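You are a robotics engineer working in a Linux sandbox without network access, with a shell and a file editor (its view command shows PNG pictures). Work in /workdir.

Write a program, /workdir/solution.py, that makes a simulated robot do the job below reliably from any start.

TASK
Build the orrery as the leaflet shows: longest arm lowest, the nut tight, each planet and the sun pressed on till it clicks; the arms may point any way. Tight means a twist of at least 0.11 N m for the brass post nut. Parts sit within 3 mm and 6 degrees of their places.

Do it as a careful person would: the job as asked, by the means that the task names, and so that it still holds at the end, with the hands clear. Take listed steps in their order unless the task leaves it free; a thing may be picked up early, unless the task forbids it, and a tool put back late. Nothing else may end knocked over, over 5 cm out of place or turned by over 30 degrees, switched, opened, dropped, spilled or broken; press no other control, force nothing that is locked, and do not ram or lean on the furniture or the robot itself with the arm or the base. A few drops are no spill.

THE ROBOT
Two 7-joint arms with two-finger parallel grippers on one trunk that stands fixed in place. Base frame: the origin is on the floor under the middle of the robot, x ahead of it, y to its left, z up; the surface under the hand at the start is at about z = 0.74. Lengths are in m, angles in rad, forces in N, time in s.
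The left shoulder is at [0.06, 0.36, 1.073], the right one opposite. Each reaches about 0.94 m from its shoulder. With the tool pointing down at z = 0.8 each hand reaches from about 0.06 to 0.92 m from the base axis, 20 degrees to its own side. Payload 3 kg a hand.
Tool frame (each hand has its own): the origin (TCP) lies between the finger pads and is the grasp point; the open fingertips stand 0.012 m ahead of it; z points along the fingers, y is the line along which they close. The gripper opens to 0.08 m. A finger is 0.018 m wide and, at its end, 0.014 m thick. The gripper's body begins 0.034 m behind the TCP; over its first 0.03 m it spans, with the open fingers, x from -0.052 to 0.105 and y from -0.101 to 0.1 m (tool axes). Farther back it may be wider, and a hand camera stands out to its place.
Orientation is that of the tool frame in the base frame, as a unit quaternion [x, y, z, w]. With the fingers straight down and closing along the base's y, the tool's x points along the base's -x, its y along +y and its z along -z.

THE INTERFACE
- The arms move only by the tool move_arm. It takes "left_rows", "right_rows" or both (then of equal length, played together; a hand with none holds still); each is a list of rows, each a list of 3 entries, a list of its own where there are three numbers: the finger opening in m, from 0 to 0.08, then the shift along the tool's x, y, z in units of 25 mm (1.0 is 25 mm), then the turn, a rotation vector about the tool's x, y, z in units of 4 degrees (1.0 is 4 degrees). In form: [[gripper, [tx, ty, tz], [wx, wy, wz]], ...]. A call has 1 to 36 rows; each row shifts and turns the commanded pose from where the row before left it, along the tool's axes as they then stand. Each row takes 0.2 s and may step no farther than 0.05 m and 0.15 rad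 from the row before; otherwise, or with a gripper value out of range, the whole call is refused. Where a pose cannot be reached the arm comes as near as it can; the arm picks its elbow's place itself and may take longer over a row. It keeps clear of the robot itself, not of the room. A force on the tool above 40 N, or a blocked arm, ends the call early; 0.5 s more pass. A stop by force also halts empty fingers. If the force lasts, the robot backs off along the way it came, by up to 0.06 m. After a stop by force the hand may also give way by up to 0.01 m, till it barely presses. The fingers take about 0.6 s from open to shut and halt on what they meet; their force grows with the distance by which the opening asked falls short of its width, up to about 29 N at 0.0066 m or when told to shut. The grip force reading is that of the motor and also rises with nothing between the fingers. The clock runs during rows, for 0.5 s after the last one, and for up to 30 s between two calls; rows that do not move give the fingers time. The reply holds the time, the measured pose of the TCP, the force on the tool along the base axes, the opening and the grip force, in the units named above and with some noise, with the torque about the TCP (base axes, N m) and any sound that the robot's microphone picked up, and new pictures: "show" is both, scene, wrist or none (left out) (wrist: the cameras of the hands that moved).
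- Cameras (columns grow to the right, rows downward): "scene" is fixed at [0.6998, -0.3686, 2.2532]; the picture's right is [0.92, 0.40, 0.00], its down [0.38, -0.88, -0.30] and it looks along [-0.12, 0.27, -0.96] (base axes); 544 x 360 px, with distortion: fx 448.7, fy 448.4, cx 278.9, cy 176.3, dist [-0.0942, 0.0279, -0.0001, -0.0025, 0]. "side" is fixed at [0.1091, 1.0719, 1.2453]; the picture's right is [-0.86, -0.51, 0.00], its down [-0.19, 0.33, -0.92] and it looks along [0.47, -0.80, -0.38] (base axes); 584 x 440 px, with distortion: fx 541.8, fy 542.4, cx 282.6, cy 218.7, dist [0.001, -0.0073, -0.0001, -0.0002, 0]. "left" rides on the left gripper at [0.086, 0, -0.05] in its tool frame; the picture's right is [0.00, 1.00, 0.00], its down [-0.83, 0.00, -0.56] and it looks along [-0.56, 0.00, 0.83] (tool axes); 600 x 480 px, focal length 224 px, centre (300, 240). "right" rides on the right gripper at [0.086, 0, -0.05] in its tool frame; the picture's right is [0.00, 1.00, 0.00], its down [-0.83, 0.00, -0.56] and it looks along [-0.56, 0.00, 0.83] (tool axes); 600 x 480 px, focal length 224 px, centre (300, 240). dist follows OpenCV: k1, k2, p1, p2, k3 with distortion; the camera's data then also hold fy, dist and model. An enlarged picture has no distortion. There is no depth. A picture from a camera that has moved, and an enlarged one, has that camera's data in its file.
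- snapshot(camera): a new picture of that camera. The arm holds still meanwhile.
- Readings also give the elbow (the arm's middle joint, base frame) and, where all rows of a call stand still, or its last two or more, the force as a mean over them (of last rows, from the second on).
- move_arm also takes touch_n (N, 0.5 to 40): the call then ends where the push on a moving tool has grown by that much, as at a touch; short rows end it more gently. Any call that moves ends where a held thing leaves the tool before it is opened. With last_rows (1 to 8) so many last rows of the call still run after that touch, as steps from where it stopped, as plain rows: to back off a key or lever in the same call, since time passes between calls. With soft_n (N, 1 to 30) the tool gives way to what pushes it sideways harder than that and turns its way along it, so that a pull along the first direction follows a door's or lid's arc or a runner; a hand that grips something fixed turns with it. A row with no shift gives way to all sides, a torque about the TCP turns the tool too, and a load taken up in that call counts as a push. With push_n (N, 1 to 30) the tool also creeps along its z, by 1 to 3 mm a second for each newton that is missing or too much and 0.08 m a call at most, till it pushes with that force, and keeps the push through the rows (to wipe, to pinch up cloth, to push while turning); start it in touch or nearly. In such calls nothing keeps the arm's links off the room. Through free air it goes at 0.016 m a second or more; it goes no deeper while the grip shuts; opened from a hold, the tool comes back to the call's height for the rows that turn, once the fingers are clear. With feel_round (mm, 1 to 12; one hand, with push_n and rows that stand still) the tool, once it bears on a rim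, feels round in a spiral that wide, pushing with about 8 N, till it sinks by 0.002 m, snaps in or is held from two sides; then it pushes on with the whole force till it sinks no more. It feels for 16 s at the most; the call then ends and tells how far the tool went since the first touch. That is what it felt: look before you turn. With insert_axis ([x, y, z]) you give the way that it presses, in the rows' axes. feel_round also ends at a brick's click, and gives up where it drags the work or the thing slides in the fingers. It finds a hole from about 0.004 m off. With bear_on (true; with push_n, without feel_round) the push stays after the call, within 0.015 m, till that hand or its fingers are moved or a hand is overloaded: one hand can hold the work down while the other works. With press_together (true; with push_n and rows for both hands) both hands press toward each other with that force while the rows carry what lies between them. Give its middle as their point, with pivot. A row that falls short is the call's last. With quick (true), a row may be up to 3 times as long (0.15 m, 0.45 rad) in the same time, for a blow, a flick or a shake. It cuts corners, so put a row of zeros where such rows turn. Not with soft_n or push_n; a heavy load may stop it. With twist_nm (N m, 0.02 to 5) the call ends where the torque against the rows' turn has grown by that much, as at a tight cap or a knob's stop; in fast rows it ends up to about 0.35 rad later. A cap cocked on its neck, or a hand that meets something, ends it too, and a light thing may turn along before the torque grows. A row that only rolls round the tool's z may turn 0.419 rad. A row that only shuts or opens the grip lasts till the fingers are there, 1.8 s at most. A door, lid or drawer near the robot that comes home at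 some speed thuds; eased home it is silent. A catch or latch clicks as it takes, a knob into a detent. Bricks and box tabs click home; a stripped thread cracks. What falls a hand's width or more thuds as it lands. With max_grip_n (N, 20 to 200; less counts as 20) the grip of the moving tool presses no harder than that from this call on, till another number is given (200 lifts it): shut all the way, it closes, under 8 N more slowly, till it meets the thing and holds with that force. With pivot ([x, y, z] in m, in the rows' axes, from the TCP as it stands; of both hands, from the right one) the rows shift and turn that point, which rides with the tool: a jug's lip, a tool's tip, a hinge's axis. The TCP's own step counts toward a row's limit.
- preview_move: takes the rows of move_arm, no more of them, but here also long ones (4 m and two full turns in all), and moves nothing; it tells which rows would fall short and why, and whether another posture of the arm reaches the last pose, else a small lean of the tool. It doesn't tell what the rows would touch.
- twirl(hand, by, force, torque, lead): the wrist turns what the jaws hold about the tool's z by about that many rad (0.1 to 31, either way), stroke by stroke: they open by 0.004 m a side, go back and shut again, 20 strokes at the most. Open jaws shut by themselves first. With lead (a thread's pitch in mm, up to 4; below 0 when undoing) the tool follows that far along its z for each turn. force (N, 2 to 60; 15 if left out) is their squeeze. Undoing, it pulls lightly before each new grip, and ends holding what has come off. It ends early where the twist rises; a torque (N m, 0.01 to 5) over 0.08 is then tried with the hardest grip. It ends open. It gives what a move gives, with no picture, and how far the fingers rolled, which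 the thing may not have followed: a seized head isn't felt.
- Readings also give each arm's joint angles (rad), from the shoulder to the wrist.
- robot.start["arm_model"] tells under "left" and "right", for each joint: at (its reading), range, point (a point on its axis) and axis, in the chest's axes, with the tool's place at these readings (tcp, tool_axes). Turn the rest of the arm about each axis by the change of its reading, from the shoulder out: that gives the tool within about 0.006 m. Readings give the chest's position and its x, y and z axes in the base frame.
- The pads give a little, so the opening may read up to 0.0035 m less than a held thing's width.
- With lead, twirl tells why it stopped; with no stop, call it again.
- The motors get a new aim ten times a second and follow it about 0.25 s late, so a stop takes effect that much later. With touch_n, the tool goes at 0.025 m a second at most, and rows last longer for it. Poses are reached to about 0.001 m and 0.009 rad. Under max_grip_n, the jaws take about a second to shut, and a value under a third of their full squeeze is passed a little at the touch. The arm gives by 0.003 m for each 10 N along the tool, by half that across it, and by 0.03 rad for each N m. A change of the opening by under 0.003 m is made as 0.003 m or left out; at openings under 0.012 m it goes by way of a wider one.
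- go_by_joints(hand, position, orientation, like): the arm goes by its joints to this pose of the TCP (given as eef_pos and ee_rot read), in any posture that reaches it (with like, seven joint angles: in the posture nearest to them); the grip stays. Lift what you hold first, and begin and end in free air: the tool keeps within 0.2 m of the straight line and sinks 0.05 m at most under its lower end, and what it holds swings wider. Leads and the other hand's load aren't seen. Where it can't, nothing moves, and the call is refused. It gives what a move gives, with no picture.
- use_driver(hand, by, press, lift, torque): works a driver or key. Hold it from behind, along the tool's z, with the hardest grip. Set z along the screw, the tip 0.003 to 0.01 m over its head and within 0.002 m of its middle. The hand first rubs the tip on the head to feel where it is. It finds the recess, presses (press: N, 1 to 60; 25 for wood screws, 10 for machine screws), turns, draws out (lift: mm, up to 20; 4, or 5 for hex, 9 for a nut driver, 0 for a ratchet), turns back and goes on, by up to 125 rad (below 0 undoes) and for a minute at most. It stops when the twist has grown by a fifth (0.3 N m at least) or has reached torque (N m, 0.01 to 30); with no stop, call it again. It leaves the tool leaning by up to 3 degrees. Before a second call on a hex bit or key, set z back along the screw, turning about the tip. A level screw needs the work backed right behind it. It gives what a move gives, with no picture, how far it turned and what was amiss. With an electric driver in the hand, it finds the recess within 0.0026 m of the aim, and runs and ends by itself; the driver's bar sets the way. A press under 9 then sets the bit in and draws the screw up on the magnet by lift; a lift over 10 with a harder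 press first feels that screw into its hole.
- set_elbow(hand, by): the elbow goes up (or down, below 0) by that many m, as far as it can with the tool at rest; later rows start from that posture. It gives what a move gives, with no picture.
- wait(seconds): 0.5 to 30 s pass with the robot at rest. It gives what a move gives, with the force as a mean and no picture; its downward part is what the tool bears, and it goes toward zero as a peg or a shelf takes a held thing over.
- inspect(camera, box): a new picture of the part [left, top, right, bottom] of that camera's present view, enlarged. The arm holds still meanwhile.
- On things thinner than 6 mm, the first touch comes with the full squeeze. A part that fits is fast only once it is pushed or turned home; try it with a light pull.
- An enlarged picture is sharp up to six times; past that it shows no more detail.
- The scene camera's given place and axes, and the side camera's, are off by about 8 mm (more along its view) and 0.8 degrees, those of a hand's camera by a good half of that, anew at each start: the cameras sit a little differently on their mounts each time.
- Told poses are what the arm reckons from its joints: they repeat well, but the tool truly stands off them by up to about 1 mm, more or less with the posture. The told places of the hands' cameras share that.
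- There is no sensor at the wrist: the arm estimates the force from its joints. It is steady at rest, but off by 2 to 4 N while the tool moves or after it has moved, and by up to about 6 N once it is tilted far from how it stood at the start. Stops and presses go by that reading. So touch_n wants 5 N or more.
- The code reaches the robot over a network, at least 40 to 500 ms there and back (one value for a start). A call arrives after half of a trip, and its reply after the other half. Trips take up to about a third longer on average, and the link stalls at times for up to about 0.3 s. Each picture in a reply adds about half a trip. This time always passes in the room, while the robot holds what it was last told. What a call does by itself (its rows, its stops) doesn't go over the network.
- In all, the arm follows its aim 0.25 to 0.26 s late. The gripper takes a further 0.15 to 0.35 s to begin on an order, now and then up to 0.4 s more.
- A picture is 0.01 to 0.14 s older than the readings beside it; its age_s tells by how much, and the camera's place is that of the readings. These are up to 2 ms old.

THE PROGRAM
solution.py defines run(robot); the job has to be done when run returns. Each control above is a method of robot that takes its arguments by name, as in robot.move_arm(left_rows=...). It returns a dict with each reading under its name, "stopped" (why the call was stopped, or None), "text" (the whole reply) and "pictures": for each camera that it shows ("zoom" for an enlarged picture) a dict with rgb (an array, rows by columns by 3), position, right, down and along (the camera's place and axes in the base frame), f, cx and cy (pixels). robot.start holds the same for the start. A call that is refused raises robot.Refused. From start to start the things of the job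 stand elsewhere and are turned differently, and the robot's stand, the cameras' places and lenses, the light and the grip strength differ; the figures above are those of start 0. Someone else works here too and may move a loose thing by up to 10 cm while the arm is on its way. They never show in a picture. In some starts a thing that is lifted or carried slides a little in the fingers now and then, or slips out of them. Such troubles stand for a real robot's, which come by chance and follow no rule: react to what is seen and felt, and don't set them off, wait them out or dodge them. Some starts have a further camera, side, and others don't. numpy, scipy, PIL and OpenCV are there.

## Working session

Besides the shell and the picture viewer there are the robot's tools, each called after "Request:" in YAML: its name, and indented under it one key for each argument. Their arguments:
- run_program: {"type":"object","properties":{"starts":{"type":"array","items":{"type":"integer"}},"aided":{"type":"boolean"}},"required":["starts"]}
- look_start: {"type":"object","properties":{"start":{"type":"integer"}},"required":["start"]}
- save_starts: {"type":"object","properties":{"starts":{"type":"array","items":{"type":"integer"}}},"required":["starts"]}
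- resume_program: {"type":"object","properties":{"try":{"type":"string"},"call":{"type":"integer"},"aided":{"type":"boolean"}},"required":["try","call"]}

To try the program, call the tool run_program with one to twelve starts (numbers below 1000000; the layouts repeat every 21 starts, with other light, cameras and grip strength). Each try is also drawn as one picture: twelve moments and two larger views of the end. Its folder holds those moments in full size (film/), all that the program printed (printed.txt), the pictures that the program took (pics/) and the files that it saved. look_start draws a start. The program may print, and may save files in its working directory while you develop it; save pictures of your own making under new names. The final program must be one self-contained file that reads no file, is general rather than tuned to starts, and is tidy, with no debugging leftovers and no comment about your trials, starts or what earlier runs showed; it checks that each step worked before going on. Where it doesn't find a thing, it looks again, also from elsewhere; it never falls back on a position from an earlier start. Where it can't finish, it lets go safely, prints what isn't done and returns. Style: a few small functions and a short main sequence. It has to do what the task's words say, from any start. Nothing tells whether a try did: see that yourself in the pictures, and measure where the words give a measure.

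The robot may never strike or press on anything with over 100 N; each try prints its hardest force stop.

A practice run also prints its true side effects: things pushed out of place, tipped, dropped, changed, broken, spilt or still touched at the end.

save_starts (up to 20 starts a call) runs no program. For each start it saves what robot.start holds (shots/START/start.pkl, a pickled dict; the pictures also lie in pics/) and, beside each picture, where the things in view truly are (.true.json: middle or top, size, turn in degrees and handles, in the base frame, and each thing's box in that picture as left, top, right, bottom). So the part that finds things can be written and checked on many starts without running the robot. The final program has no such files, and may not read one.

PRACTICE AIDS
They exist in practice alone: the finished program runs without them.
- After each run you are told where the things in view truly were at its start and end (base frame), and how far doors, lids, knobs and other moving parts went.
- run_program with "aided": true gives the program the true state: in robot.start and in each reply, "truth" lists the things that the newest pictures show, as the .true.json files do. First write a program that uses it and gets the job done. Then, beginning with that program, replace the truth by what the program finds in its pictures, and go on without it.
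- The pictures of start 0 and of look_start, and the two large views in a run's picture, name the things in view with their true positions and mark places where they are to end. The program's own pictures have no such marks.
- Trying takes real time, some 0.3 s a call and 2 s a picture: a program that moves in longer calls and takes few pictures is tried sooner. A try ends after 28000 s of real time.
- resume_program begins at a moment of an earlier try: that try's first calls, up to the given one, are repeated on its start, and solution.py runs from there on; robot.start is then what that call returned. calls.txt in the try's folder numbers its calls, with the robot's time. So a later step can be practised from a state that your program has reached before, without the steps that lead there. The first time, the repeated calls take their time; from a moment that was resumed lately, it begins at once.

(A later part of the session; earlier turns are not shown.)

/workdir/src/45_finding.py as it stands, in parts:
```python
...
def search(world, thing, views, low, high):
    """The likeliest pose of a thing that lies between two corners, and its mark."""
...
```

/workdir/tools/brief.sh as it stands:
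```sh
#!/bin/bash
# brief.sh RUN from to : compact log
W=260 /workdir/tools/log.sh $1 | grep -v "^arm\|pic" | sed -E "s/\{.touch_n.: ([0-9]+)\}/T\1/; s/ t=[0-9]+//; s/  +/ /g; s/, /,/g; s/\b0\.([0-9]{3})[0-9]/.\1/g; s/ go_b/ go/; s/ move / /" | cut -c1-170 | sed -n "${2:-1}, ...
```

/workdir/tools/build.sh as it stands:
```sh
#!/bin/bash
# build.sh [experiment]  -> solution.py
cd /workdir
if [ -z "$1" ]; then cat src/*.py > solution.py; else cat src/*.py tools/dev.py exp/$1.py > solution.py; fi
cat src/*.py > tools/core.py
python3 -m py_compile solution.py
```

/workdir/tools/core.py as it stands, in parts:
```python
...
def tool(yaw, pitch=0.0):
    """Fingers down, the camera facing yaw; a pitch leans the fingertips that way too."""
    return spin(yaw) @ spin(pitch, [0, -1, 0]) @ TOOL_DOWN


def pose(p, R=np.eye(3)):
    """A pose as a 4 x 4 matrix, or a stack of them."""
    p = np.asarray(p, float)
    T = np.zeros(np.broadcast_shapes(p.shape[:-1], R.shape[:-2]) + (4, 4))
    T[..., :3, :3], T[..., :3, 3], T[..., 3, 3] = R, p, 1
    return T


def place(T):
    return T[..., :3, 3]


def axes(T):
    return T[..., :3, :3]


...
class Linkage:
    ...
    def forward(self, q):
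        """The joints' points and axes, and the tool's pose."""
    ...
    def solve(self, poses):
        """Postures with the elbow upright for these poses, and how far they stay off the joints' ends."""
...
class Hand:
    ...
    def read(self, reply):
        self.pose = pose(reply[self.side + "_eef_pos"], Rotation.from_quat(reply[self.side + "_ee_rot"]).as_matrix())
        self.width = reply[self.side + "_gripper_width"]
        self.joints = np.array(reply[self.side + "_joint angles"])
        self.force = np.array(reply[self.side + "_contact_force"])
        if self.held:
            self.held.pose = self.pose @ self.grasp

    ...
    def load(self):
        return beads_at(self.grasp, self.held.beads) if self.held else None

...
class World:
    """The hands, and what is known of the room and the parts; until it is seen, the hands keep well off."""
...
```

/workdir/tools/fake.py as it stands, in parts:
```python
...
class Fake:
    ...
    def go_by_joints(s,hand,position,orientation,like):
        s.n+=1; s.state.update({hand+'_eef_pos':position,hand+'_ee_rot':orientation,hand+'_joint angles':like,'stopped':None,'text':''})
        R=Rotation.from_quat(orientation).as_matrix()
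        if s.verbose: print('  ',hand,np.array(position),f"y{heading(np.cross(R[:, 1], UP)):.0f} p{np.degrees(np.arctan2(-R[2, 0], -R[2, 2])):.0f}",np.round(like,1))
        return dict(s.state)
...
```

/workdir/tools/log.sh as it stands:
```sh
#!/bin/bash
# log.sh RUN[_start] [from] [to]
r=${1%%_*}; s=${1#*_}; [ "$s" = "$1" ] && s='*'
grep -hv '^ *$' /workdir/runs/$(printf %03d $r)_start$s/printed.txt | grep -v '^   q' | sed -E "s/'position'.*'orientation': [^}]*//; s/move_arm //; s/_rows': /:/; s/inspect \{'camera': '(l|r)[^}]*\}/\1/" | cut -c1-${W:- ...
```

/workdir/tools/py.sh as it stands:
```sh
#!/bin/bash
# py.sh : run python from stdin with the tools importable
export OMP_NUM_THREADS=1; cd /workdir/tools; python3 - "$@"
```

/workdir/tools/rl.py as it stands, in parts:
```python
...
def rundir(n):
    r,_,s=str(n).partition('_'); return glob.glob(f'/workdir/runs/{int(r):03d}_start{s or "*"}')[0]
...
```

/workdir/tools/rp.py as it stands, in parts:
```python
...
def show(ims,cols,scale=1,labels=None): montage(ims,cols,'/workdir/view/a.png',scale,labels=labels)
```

View /workdir/runs/056_start14/film.png

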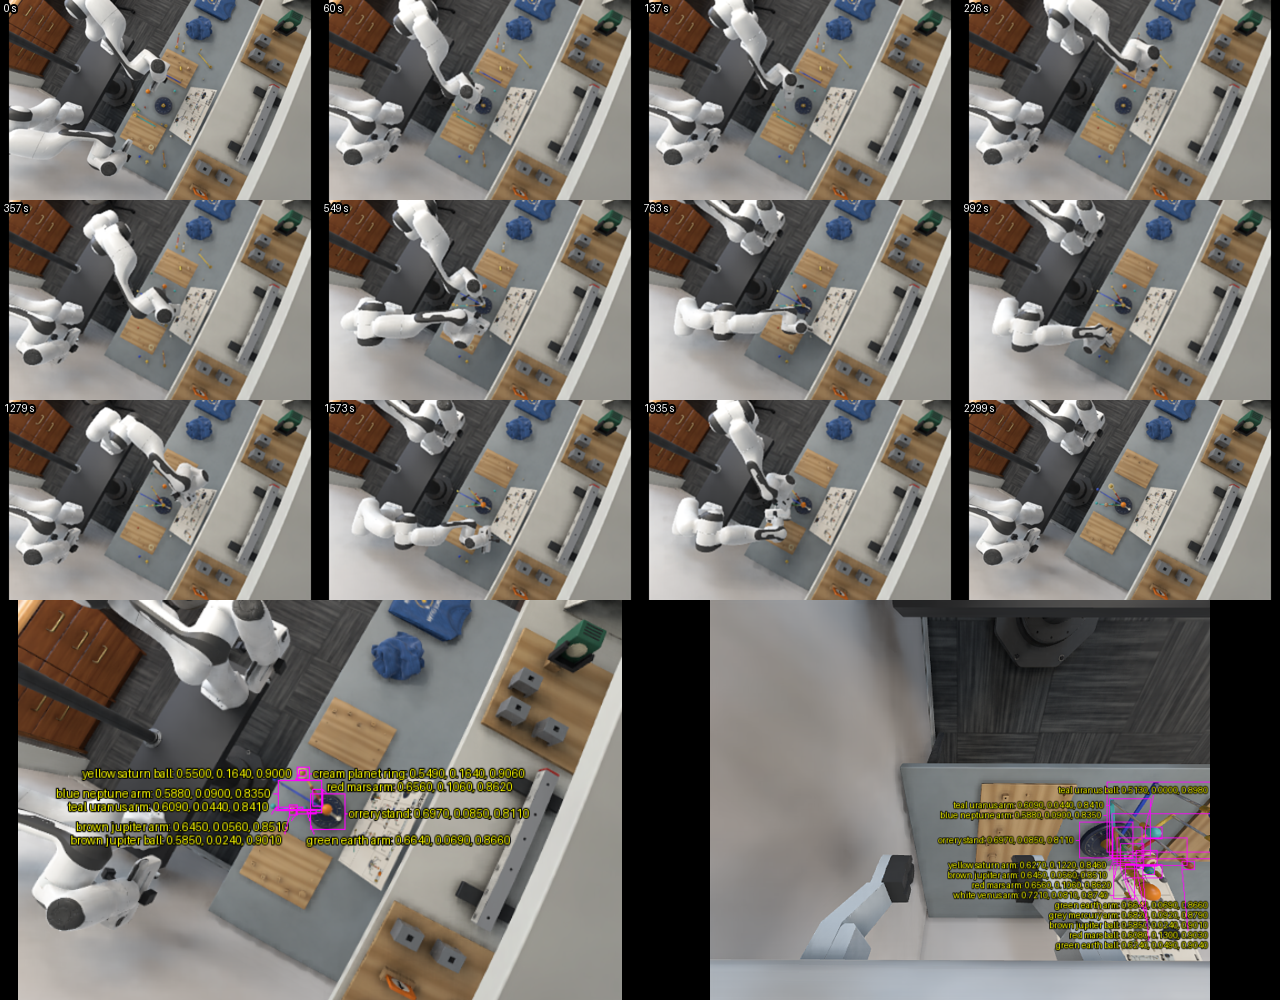

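```bash
cd /workdir && tools/py.sh <<'E'
from rp import *
import re
run='56_14'; d=pickle.load(open(rundir(run)+'/log.pkl','rb')); L=d['looks']
txt=open(rundir(run)+'/printed.txt').read().split('\n'); times={int(l.split()[0]):float(l.split()[1]) for l in open(rundir(run)+'/calls.txt') if l[0].isdigit()}
calls={int(l.split()[0][1:]):l for l in txt if l.startswith('#')}
out=[]
for n,l in calls.items():
    if ' go_b ' in l and 'cpu' not in l and 'pic' in calls.get(n-1,'') and 'pic' in calls.get(n+1,''):
        a,b=(L[int(re.search(r'pic(\d+)',calls[m]).group(1))] for m in (n-1,n+1)); side='left' if ' L ' in l else 'right'
        qa,qb=(e['own' if e['side']==side else 'other'][0] for e in (a,b))
        out.append((round(abs(qb-qa).max(),2),abs(qb-qa).argmax(),round(times[n]-times[n-1],1),round(abs(qb[2]),2),n))
print(sorted(out)[::3])
print(sorted(out,key=lambda o:-o[3])[:8])
E
```

```text
Traceback (most recent call last):
  File "<stdin>", line 11, in <module>
KeyError: 1177
```

```bash
cd /workdir && tools/py.sh <<'E'
from rp import *
import re
run='56_14'; d=pickle.load(open(rundir(run)+'/log.pkl','rb')); L=d['looks']
txt=open(rundir(run)+'/printed.txt').read().split('\n'); times={int(l.split()[0]):float(l.split()[1]) for l in open(rundir(run)+'/calls.txt') if l[0].isdigit()}
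calls={int(l.split()[0][1:]):l for l in txt if l.startswith('#')}
out=[]
for n,l in calls.items():
    if n<700 and ' go_b ' in l and 'cpu' not in l and 'pic' in calls.get(n-1,'') and 'pic' in calls.get(n+1,''):
        a,b=(L[int(re.search(r'pic(\d+)',calls[m]).group(1))] for m in (n-1,n+1)); side='left' if ' L ' in l else 'right'
        qa,qb=(e['own' if e['side']==side else 'other'][0] for e in (a,b))
        out.append((round(abs(qb-qa).max(),2),int(abs(qb-qa).argmax()),round(times[n]-times[n-1],1),round(abs(qb[2]),2),n))
print(sorted(out)[::3])
print(sorted(out,key=lambda o:-o[3])[:8])
print(len(times),len(calls)); print(w if 0 else '', d['start']['arm_model']['left']['range'])
E
```

```text
[(np.float64(0.28), 6, 1.5, np.float64(0.02), 9), (np.float64(0.42), 0, 1.7, np.float64(0.03), 13), (np.float64(0.63), 3, 2.2, np.float64(0.0), 529), (np.float64(0.79), 6, 3.0, np.float64(0.36), 640), (np.float64(0.86), 6, 2.3, np.float64(0.19), 642), (np.float64(0.9), 4, 3.5, np.float64(0.03), 326), (np.float64(0.96), 4, 3.8, np.float64(0.01), 360), (np.float64(1.06), 0, 4.1, np.float64(0.04), 330), (np.float64(1.16), 5, 2.8, np.float64(0.02), 581), (np.float64(1.2), 6, 2.6, np.float64(0.03), 332), (np.float64(1.31), 3, 3.7, np.float64(0.01), 167), (np.float64(1.43), 4, 4.3, np.float64(0.02), 275), (np.float64(1.58), 6, 3.3, np.float64(0.03), 216), (np.float64(1.72), 6, 4.4, np.float64(0.05), 249), (np.float64(2.16), 6, 3.8, np.float64(0.05), 24), (np.float64(2.41), 6, 4.2, np.float64(0.03), 472), (np.float64(2.54), 6, 5.8, np.float64(0.02), 171), (np.float64(2.68), 6, 4.6, np.float64(0.0), 251), (np.float64(3.2), 6, 5.3, np.float64(0.03), 77), (np.float64(3.29), 6, 5.4, np.float64(0.05), 476), (np.float64(3.34), 6, 5.5, np.float64(0.05), 138), (np.float64(3.39), 6, 5.5, np.float64(0.02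), 247), (np.float64(4.0), 6, 6.4, np.float64(0.07), 143)]
[(np.float64(0.79), 6, 3.0, np.float64(0.36), 640), (np.float64(1.93), 6, 3.8, np.float64(0.28), 539), (np.float64(3.26), 6, 5.3, np.float64(0.2), 638), (np.float64(0.86), 6, 2.3, np.float64(0.19), 642), (np.float64(1.17), 3, 2.7, np.float64(0.13), 19), (np.float64(1.3), 5, 2.8, np.float64(0.13), 328), (np.float64(4.26), 6, 6.7, np.float64(0.08), 282), (np.float64(4.0), 6, 6.4, np.float64(0.07), 143)]
1175 1179
 [[-2.86234, 2.86234], [-1.72788, 1.72788], [-2.86234, 2.86234], [0.10472, 3.03687], [-2.86234, 2.86234], [-0.57596, 3.12414], [-3.64774, 2.07694]]
```

```bash
cd /workdir && cat > exp/gb.py <<'E'
def go(robot):
    w=World(robot); h=w.left; print(h.joints)
    goal=pose([.638,.2,.94],tool(90,-90)); q=h.linkage.solve(goal[None])[0][0]; print(q)
    r=robot.go_by_joints(hand='left',position=place(goal).tolist(),like=q.tolist(),orientation=Rotation.from_matrix(axes(goal)).as_quat().tolist())
    print(r['text'])
E
tools/build.sh gb
```

```text
(no output)
```

Request:
resume_program:
  try: "056_start14"
  call: 538

```text
start 14: the program ran to its end; ended at 1305 s after 1 calls; force stops 1, the hardest at 41 N; side effects: orrery sun is still touched; orrery mars arm is still touched; picture: runs/057_start14/film.png
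truly, at the start (base frame, m): orrery stand middle [0.697, 0.085, 0.811], turned -138.0 degrees; blue neptune arm middle [0.617, 0.334, 0.808], turned 0.0 degrees; teal uranus arm middle [0.618, -0.102, 0.802], turned 0.0 degrees; yellow saturn arm middle [0.834, 0.622, 0.787], turned 157.0 degrees; brown jupiter arm middle [0.915, -0.31, 0.78], turned 124.0 degrees; red mars arm middle [0.537, 0.653, 0.778], turned 108.0 degrees; green earth arm middle [0.498, -0.041, 0.772], turned -16.0 degrees; white venus arm middle [0.61, 0.629, 0.767], turned 111.0 degrees; grey mercury arm middle [0.781, -0.057, 0.762], turned -178.0 degrees; cream planet ring middle [0.773, -0.272, 0.76], turned -90.0 degrees; blue neptune ball middle [0.729, -0.391, 0.748], turned -12.0 degrees; teal uranus ball middle [0.724, 0.239, 0.749], turned -91.0 degrees; yellow saturn ball middle [0.799, -0.4, 0.756], turned 86.0 degrees; brown jupiter ball middle [0.745, 0.478, 0.762], turned 7.0 degrees; red mars ball middle [0.566, -0.005, 0.746], turned -46.0 degrees; green earth ball middle [0.465, 0.287, 0.747], turned -19.0 degrees
truly, at the end (base frame, m): orrery stand middle [0.697, 0.085, 0.811], turned -138.0 degrees; blue neptune arm middle [0.588, 0.081, 0.836], turned -178.0 degrees; teal uranus arm middle [0.615, 0.033, 0.841], turned -148.0 degrees; yellow saturn arm middle [0.622, 0.109, 0.847], turned 161.0 degrees; brown jupiter arm middle [0.649, 0.051, 0.851], turned -145.0 degrees; red mars arm middle [0.655, 0.102, 0.862], turned 156.0 degrees; green earth arm middle [0.667, 0.064, 0.866], turned -146.0 degrees; white venus arm middle [0.722, 0.086, 0.874], turned 5.0 degrees; grey mercury arm middle [0.683, 0.094, 0.879], turned 144.0 degrees; cream planet ring middle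 [0.773, -0.272, 0.76], turned -90.0 degrees; blue neptune ball middle [0.729, -0.391, 0.748], turned -12.0 degrees; teal uranus ball middle [0.724, 0.239, 0.749], turned -91.0 degrees; yellow saturn ball middle [0.799, -0.4, 0.756], turned 86.0 degrees; brown jupiter ball middle [0.745, 0.478, 0.762], turned 7.0 degrees; red mars ball middle [0.599, -0.188, 0.755], turned -83.0 degrees; green earth ball middle [0.465, 0.287, 0.747], turned -19.0 degrees
 angles: [-0.066, -0.913, -0.005, 2.707, -0.002, 1.349, -0.07]
right_elbow: [-0.1389, -0.3469, 1.331]
chest position: [-0.0, 0.0001, 1.073]
chest axes: [[1.0, 0.0, -0.0001], [0.0, 1.0, 0.0], [0.0001, 0.0, 1.0]]
stops so far: 1, the hardest at 41 N
stopped (left hand): the force on the tool passed its limit at 41 N (the readings are from after the stop); the commanded pose is now the measured one
```

```bash
cd /workdir && cat runs/057_start14/printed.txt | cut -c1-220 | head -24; ls runs/057_start14/film
```

```text
[ 0.119  0.52   0.028  2.033  0.579  0.719 -2.154]
[-0.0884  0.6073  0.      1.9411  1.4975  1.6202  0.5914]
#1 t=1305 L go_b  [0.6012, 0.2155, 0.833] y-23 p-14 F [-4, 0, 1] w 0.038  ['stopped (left hand): the force on the tool passed its limit at 41 N (the readings are from after the stop); the commanded pose is now the measur
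t: 1305.0
left_eef_pos: [0.6012, 0.2155, 0.833]
left_ee_rot: [0.197, 0.972, 0.022, -0.124]
left_contact_force: [-3.8, 0.2, 1.3]
left_ft_torque: [-0.2, -0.25, -0.03]
left_gripper_width: 0.038
left_finger_force: 38.2
left_joint angles: [0.529, 0.527, -0.274, 1.972, 0.143, 0.915, -0.227]
left_elbow: [0.2682, 0.2639, 1.3062]
right_eef_pos: [0.3402, -0.3803, 1.1203]
right_ee_rot: [0.0, 1.0, 0.001, -0.001]
right_contact_force: [-0.8, 2.8, -1.6]
right_ft_torque: [-0.38, 0.02, -0.08]
right_gripper_width: 0.0292
right_finger_force: 0.1
right_joint angles: [-0.066, -0.913, -0.005, 2.707, -0.002, 1.349, -0.07]
right_elbow: [-0.1389, -0.3469, 1.331]
chest position: [-0.0, 0.0001, 1.073]
chest axes: [[1.0, 0.0, -0.0001], [0.0, 1.0, 0.0], [0.0001, 0.0, 1.0]]
stops so far: 1, the hardest at 41 N
stopped (left hand): the force on the tool passed its limit at 41 N (the readings are from after the stop); the commanded pose is now the measured one
00_0s.png
01_38s.png
02_84s.png
03_155s.png
04_226s.png
05_317s.png
06_398s.png
07_549s.png
08_763s.png
09_942s.png
10_1151s.png
11_1305s.png
```

View /workdir/runs/057_start14/film.png

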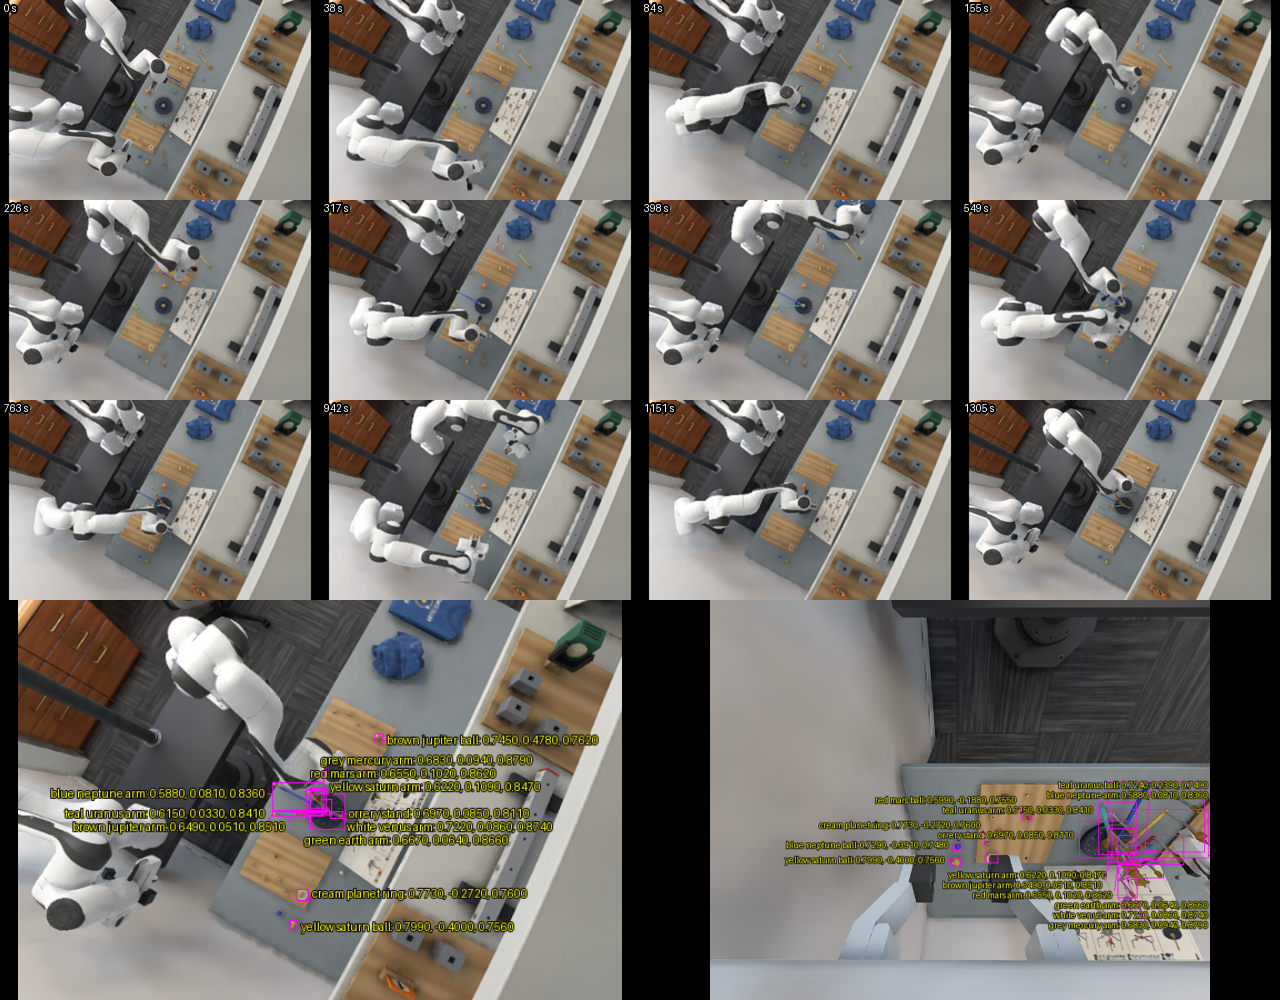

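```bash
cd /workdir && cat > exp/gb.py <<'E'
def jgo(robot,h,T,q):
    r=robot.go_by_joints(hand='left',position=place(T).tolist(),like=q.tolist(),orientation=Rotation.from_matrix(axes(T)).as_quat().tolist())
    h.read(r); print('   ',np.round(q,2),h.joints,r['left_ft_torque']); return r['stopped']
def go(robot):
    w=World(robot); h=w.left; q0=h.joints
    goal=pose([.638,.2,.94],tool(90,-90)); q=h.linkage.solve(goal[None])[0][0]
    for qq in np.linspace(q0,q,9)[1:]:
        if jgo(robot,h,h.linkage.forward(qq[None])[2][0],qq): break
def quiet(): pass
E
tools/build.sh gb
```

```text
(no output)
```

Request:
resume_program:
  try: "056_start14"
  call: 538

```text
start 14: the program ran to its end; ended at 1312 s after 8 calls; force stops 0; side effects: orrery sun is still touched; picture: runs/058_start14/film.png
truly, at the start (base frame, m): orrery stand middle [0.697, 0.085, 0.811], turned -138.0 degrees; blue neptune arm middle [0.617, 0.334, 0.808], turned 0.0 degrees; teal uranus arm middle [0.618, -0.102, 0.802], turned 0.0 degrees; yellow saturn arm middle [0.834, 0.622, 0.787], turned 157.0 degrees; brown jupiter arm middle [0.915, -0.31, 0.78], turned 124.0 degrees; red mars arm middle [0.537, 0.653, 0.778], turned 108.0 degrees; green earth arm middle [0.498, -0.041, 0.772], turned -16.0 degrees; white venus arm middle [0.61, 0.629, 0.767], turned 111.0 degrees; grey mercury arm middle [0.781, -0.057, 0.762], turned -178.0 degrees; cream planet ring middle [0.773, -0.272, 0.76], turned -90.0 degrees; blue neptune ball middle [0.729, -0.391, 0.748], turned -12.0 degrees; teal uranus ball middle [0.724, 0.239, 0.749], turned -91.0 degrees; yellow saturn ball middle [0.799, -0.4, 0.756], turned 86.0 degrees; brown jupiter ball middle [0.745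, 0.478, 0.762], turned 7.0 degrees; red mars ball middle [0.566, -0.005, 0.746], turned -46.0 degrees; green earth ball middle [0.465, 0.287, 0.747], turned -19.0 degrees
truly, at the end (base frame, m): orrery stand middle [0.697, 0.085, 0.811], turned -138.0 degrees; blue neptune arm middle [0.588, 0.083, 0.835], turned -179.0 degrees; teal uranus arm middle [0.613, 0.037, 0.841], turned -150.0 degrees; yellow saturn arm middle [0.627, 0.122, 0.846], turned 151.0 degrees; brown jupiter arm middle [0.646, 0.055, 0.851], turned -149.0 degrees; red mars arm middle [0.657, 0.106, 0.861], turned 151.0 degrees; green earth arm middle [0.666, 0.067, 0.866], turned -150.0 degrees; white venus arm middle [0.722, 0.085, 0.874], turned 1.0 degrees; grey mercury arm middle [0.684, 0.095, 0.879], turned 140.0 degrees; cream planet ring middle [0.773, -0.272, 0.76], turned -90.0 degrees; blue neptune ball middle [0.729, -0.391, 0.748], turned -12.0 degrees; teal uranus ball middle [0.724, 0.239, 0.749], turned -91.0 degrees; yellow saturn ball middle [0.799, -0.4, 0.756], turned 86.0 degrees; brown jupiter ball middle [0.745, 0.478, 0.762], turned 7.0 degrees; red mars ball middle [0.599, -0.188, 0.755], turned -83.0 degrees; green earth ball middle [0.465, 0.287, 0.747], turned -19.0 degrees
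#1 t=1303 L go_b  [0.616, 0.2331, 0.821] y-83 p27 F [0, -1, -2] w 0.038  
    [ 0.09  0.53  0.02  2.02  0.69  0.83 -1.81] [ 0.103  0.532  0.012  2.019  0.7    0.838 -1.82 ] [-0.1, -0.1, 0.25]
#2 t=1304 L go_b  [0.6068, 0.2269, 0.8244] y-61 p25 F [2, 0, -2] w 0.038  
    [ 0.07  0.54  0.02  2.01  0.81  0.94 -1.47] [ 0.084  0.541  0.002  2.011  0.819  0.949 -1.478] [-0.14, 0.1, 0.07]
#3 t=1305 L go_b  [0.6019, 0.2181, 0.833] y-35 p13 F [-2, 0, 0] w 0.038  
    [ 0.04  0.55  0.02  2.    0.92  1.06 -1.12] [ 0.059  0.553 -0.003  1.995  0.93   1.07  -1.126] [-0.07, -0.09, 0.47]
#4 t=1307 L go_b  [0.6019, 0.2091, 0.8461] y2 p-12 F [3, 2, 0] w 0.038  
    [ 0.02  0.56  0.01  1.99  1.04  1.17 -0.78] [ 0.003  0.564  0.026  1.986  1.031  1.168 -0.777] [-0.11, 0.1, 0.11]
#5 t=1308 L go_b  [0.6056, 0.2019, 0.8636] y42 p-45 F [1, 0, -1] w 0.038  
    [-0.01  0.57  0.01  1.98  1.15  1.28 -0.44] [-0.031  0.578  0.031  1.974  1.145  1.279 -0.435] [-0.25, 0.08, 0.22]
#6 t=1309 L go_b  [0.6129, 0.1971, 0.8859] y69 p-67 F [2, 1, -2] w 0.038  
    [-0.04  0.59  0.01  1.96  1.27  1.39 -0.09] [-0.07   0.585  0.044  1.965  1.25   1.381 -0.091] [-0.33, 0.2, 0.19]
#7 t=1310 L go_b  [0.6246, 0.1961, 0.9111] y83 p-81 F [2, -1, -1] w 0.038  
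    [-0.06  0.6   0.    1.95  1.38  1.51  0.25] [-0.087  0.599  0.03   1.953  1.374  1.499  0.248] [-0.14, 0.22, 0.11]
#8 t=1312 L go_b  [0.6381, 0.2004, 0.9398] y90 p-90 F [1, 0, 2] w 0.038  
    [-0.09  0.61  0.    1.94  1.5   1.62  0.59] [-0.11   0.606  0.024  1.944  1.487  1.607  0.59 ] [0.02, 0.2, 0.21]
```

```bash
cd /workdir && cat > exp/gb.py <<'E'
def jgo(robot,h,T,q):
    t=robot.t
    r=robot.go_by_joints(hand='left',position=place(T).tolist(),like=q.tolist(),orientation=Rotation.from_matrix(axes(T)).as_quat().tolist())
    h.read(r); print('   ',np.round(q,2),h.joints,round(robot.t-t,2)); return r['stopped']
def go(robot):
    w=World(robot); h=w.left; q0=h.joints
    goal=pose([.638,.2,.94],tool(90,-90)); q=h.linkage.solve(goal[None])[0][0]
    for f in (0.5,0,0.7,0,0.85,0,0.93,0,1):
        qq=q0+f*(q-q0)
        if jgo(robot,h,h.linkage.forward(qq[None])[2][0],qq): break
def quiet(): pass
E
tools/build.sh gb
```

```text
(no output)
```

Request:
resume_program:
  try: "056_start14"
  call: 538

```text
start 14: the program ran to its end; ended at 1340 s after 9 calls; force stops 0; side effects: orrery sun is still touched; picture: runs/059_start14/film.png
truly, at the start (base frame, m): orrery stand middle [0.697, 0.085, 0.811], turned -138.0 degrees; blue neptune arm middle [0.617, 0.334, 0.808], turned 0.0 degrees; teal uranus arm middle [0.618, -0.102, 0.802], turned 0.0 degrees; yellow saturn arm middle [0.834, 0.622, 0.787], turned 157.0 degrees; brown jupiter arm middle [0.915, -0.31, 0.78], turned 124.0 degrees; red mars arm middle [0.537, 0.653, 0.778], turned 108.0 degrees; green earth arm middle [0.498, -0.041, 0.772], turned -16.0 degrees; white venus arm middle [0.61, 0.629, 0.767], turned 111.0 degrees; grey mercury arm middle [0.781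, -0.057, 0.762], turned -178.0 degrees; cream planet ring middle [0.773, -0.272, 0.76], turned -90.0 degrees; blue neptune ball middle [0.729, -0.391, 0.748], turned -12.0 degrees; teal uranus ball middle [0.724, 0.239, 0.749], turned -91.0 degrees; yellow saturn ball middle [0.799, -0.4, 0.756], turned 86.0 degrees; brown jupiter ball middle [0.745, 0.478, 0.762], turned 7.0 degrees; red mars ball middle [0.566, -0.005, 0.746], turned -46.0 degrees; green earth ball middle [0.465, 0.287, 0.747], turned -19.0 degrees
truly, at the end (base frame, m): orrery stand middle [0.675, 0.087, 0.811], turned -168.0 degrees; blue neptune arm middle [0.582, 0.145, 0.835], turned 148.0 degrees; teal uranus arm middle [0.578, 0.091, 0.841], turned 178.0 degrees; yellow saturn arm middle [0.624, 0.149, 0.846], turned 129.0 degrees; brown jupiter arm middle [0.632, 0.128, 0.851], turned 136.0 degrees; red mars arm middle [0.716, 0.107, 0.862], turned 25.0 degrees; green earth arm middle [0.692, 0.119, 0.867], turned 61.0 degrees; white venus arm middle [0.654, 0.074, 0.874], turned -147.0 degrees; grey mercury arm middle [0.691, 0.088, 0.88], turned 2.0 degrees; cream planet ring middle [0.773, -0.272, 0.76], turned -90.0 degrees; blue neptune ball middle [0.729, -0.391, 0.748], turned -12.0 degrees; teal uranus ball middle [0.724, 0.239, 0.749], turned -91.0 degrees; yellow saturn ball middle [0.799, -0.4, 0.756], turned 86.0 degrees; brown jupiter ball middle [0.745, 0.478, 0.762], turned 7.0 degrees; red mars ball middle [0.599, -0.188, 0.755], turned -83.0 degrees; green earth ball middle [0.465, 0.287, 0.747], turned -19.0 degrees
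#1 t=1304 L go_b  [0.6013, 0.2093, 0.8455] y1 p-13 F [2, 1, -1] w 0.038  
    [ 0.02  0.56  0.01  1.99  1.04  1.17 -0.78] [ 0.     0.565  0.03   1.984  1.026  1.168 -0.775] 2.9
#2 t=1307 L go_b  [0.6287, 0.2362, 0.8228] y-105 p22 F [2, 0, 0] w 0.038  
    [ 0.12  0.52  0.03  2.03  0.58  0.72 -2.15] [ 0.129  0.522  0.016  2.03   0.59   0.728 -2.157] 2.8
#3 t=1311 L go_b  [0.6093, 0.1987, 0.8761] y60 p-60 F [1, 1, -2] w 0.038  
    [-0.03  0.58  0.01  1.97  1.22  1.35 -0.23] [-0.038  0.579  0.021  1.97   1.213  1.344 -0.229] 3.9
#4 t=1315 L go_b  [0.6289, 0.2361, 0.823] y-105 p22 F [-1, -2, -2] w 0.038  
    [ 0.12  0.52  0.03  2.03  0.58  0.72 -2.15] [ 0.12   0.52   0.026  2.033  0.583  0.717 -2.154] 3.8
#5 t=1319 L go_b  [0.6222, 0.1958, 0.9058] y81 p-78 F [2, 1, 1] w 0.038  
    [-0.06  0.59  0.    1.95  1.36  1.49  0.18] [-0.087  0.595  0.038  1.953  1.342  1.471  0.183] 4.7
#6 t=1324 L go_b  [0.6282, 0.2358, 0.8232] y-105 p22 F [0, 0, -2] w 0.038  
    [ 0.12  0.52  0.03  2.03  0.58  0.72 -2.15] [ 0.124  0.518  0.023  2.033  0.585  0.719 -2.155] 4.7
#7 t=1329 L go_b  [0.6307, 0.1973, 0.9242] y87 p-85 F [3, 1, 0] w 0.038  
    [-0.07  0.6   0.    1.95  1.43  1.56  0.4 ] [-0.093  0.6    0.021  1.948  1.426  1.548  0.398] 5.1
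#8 t=1334 L go_b  [0.6293, 0.2318, 0.8245] y-104 p21 F [2, -10, 2] w 0.038  
    [ 0.12  0.52  0.03  2.03  0.58  0.72 -2.15] [ 0.162  0.52  -0.007  2.026  0.579  0.728 -2.124] 5.2
#9 t=1340 L go_b  [0.638, 0.1999, 0.9403] y90 p-90 F [2, 2, 1] w 0.038  
    [-0.09  0.61  0.    1.94  1.5   1.62  0.59] [-0.115  0.607  0.03   1.941  1.484  1.607  0.593] 5.6
```

```bash
cd /workdir && cat > exp/gb.py <<'E'
def jgo(robot,h,T,q):
    r=robot._r.go_by_joints(hand='left',position=place(T).tolist(),like=q.tolist(),orientation=Rotation.from_matrix(axes(T)).as_quat().tolist())
    h.read(r); return r['stopped']
def go(robot):
    w=World(robot); h=w.left; q0=h.joints
    goal=pose([.638,.2,.94],tool(90,-90)); q=h.linkage.solve(goal[None])[0][0]
    for f in (0.35,0,0.5,0,0.6,0,0.7,0,0.78,0,0.85,0):
        qq=q0+f*(q-q0)
        s=jgo(robot,h,h.linkage.forward(qq[None])[2][0],qq)
        t=robot._r.snapshot(camera='right')['truth']
        print(f,s,[(x['name'].split()[1][:3],x.get('turned',x.get('turn'))) for x in t if 'saturn arm' in x['name'] or 'mars arm' in x['name']] or t[:1])
def quiet(): pass
E
tools/build.sh gb
```

```text
(no output)
```

Request:
resume_program:
  try: "056_start14"
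  call: 538
  aided: true

```text
start 14: the program ran to its end; ended at 1346 s after 24 calls; force stops 0; side effects: orrery sun is still touched; picture: runs/060_start14/film.png
truly, at the start (base frame, m): orrery stand middle [0.697, 0.085, 0.811], turned -138.0 degrees; blue neptune arm middle [0.617, 0.334, 0.808], turned 0.0 degrees; teal uranus arm middle [0.618, -0.102, 0.802], turned 0.0 degrees; yellow saturn arm middle [0.834, 0.622, 0.787], turned 157.0 degrees; brown jupiter arm middle [0.915, -0.31, 0.78], turned 124.0 degrees; red mars arm middle [0.537, 0.653, 0.778], turned 108.0 degrees; green earth arm middle [0.498, -0.041, 0.772], turned -16.0 degrees; white venus arm middle [0.61, 0.629, 0.767], turned 111.0 degrees; grey mercury arm middle [0.781, -0.057, 0.762], turned -178.0 degrees; cream planet ring middle [0.773, -0.272, 0.76], turned -90.0 degrees; blue neptune ball middle [0.729, -0.391, 0.748], turned -12.0 degrees; teal uranus ball middle [0.724, 0.239, 0.749], turned -91.0 degrees; yellow saturn ball middle [0.799, -0.4, 0.756], turned 86.0 degrees; brown jupiter ball middle [0.745, 0.478, 0.762], turned 7.0 degrees; red mars ball middle [0.566, -0.005, 0.746], turned -46.0 degrees; green earth ball middle [0.465, 0.287, 0.747], turned -19.0 degrees
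truly, at the end (base frame, m): orrery stand middle [0.697, 0.085, 0.811], turned -139.0 degrees; blue neptune arm middle [0.588, 0.079, 0.835], turned -177.0 degrees; teal uranus arm middle [0.617, 0.031, 0.841], turned -146.0 degrees; yellow saturn arm middle [0.624, 0.116, 0.846], turned 156.0 degrees; brown jupiter arm middle [0.642, 0.064, 0.851], turned -160.0 degrees; red mars arm middle [0.687, 0.129, 0.863], turned 101.0 degrees; green earth arm middle [0.661, 0.086, 0.866], turned 178.0 degrees; white venus arm middle [0.714, 0.066, 0.874], turned -47.0 degrees; grey mercury arm middle [0.695, 0.101, 0.88], turned 97.0 degrees; cream planet ring middle [0.773, -0.272, 0.76], turned -90.0 degrees; blue neptune ball middle [0.729, -0.391, 0.748], turned -12.0 degrees; teal uranus ball middle [0.724, 0.239, 0.749], turned -91.0 degrees; yellow saturn ball middle [0.799, -0.4, 0.756], turned 86.0 degrees; brown jupiter ball middle [0.745, 0.478, 0.762], turned 7.0 degrees; red mars ball middle [0.599, -0.188, 0.755], turned -83.0 degrees; green earth ball middle [0.465, 0.287, 0.747], turned -19.0 degrees
0.35 None [('sat', None), ('mar', None)]
0 None [('sat', None), ('mar', None)]
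0.5 None [('sat', None), ('mar', None)]
0 None [('sat', None), ('mar', None)]
0.6 None [('sat', None), ('mar', None)]
0 None [('sat', None), ('mar', None)]
0.7 None [('sat', None), ('mar', None)]
0 None [('sat', None), ('mar', None)]
0.78 None [('sat', None), ('mar', None)]
0 None [('sat', None), ('mar', None)]
0.85 None [('sat', None), ('mar', None)]
0 None [('sat', None), ('mar', None)]
```

```bash
cd /workdir && ls runs/060_start14/pics | tail -30 | tr '\n' ' '; tools/py.sh <<'E'
from rp import *
import glob
fs=sorted(glob.glob('/workdir/runs/060_start14/pics/*right.png'))[-12:]
ims=[cv2.imread(f)[:,:,::-1][150:380,420:600] for f in fs]
show(ims,6,1.3)
E
```

```text
595_zoom.json 595_zoom.png 597_right.json 597_right.png 599_right.json 599_right.png 601_right.json 601_right.png 603_right.json 603_right.png 605_right.json 605_right.png 607_right.json 607_right.png 609_right.json 609_right.png 611_right.json 611_right.png 613_right.json 613_right.png 615_right.json 615_right.png 617_right.json 617_right.png 619_right.json 619_right.png 
```

View /workdir/view/a.png

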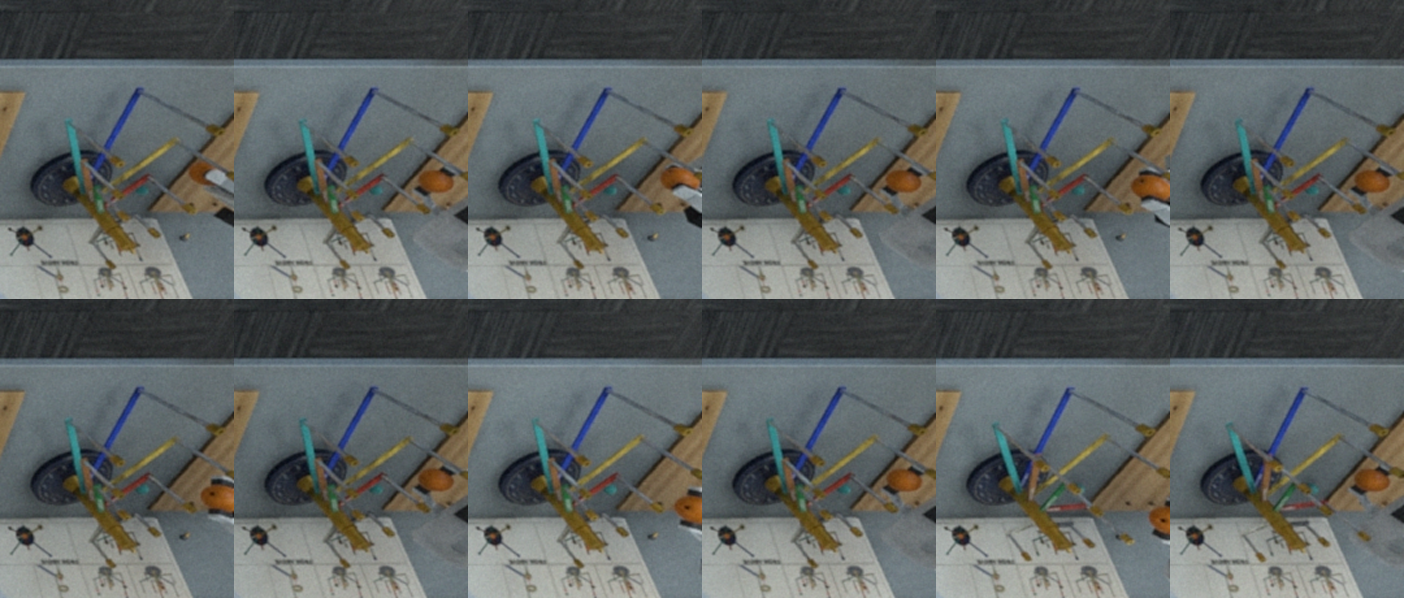

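```bash
cd /workdir; tools/brief.sh 56_42 | awk -F'[# ]' '$2>=872 && $2<=925 || ($1!="" && f) {print; f=($2>=872&&$2<925)||$1!=""} $2>925{exit}' | cut -c1-110 | head -70
```

```text
(no output)
```

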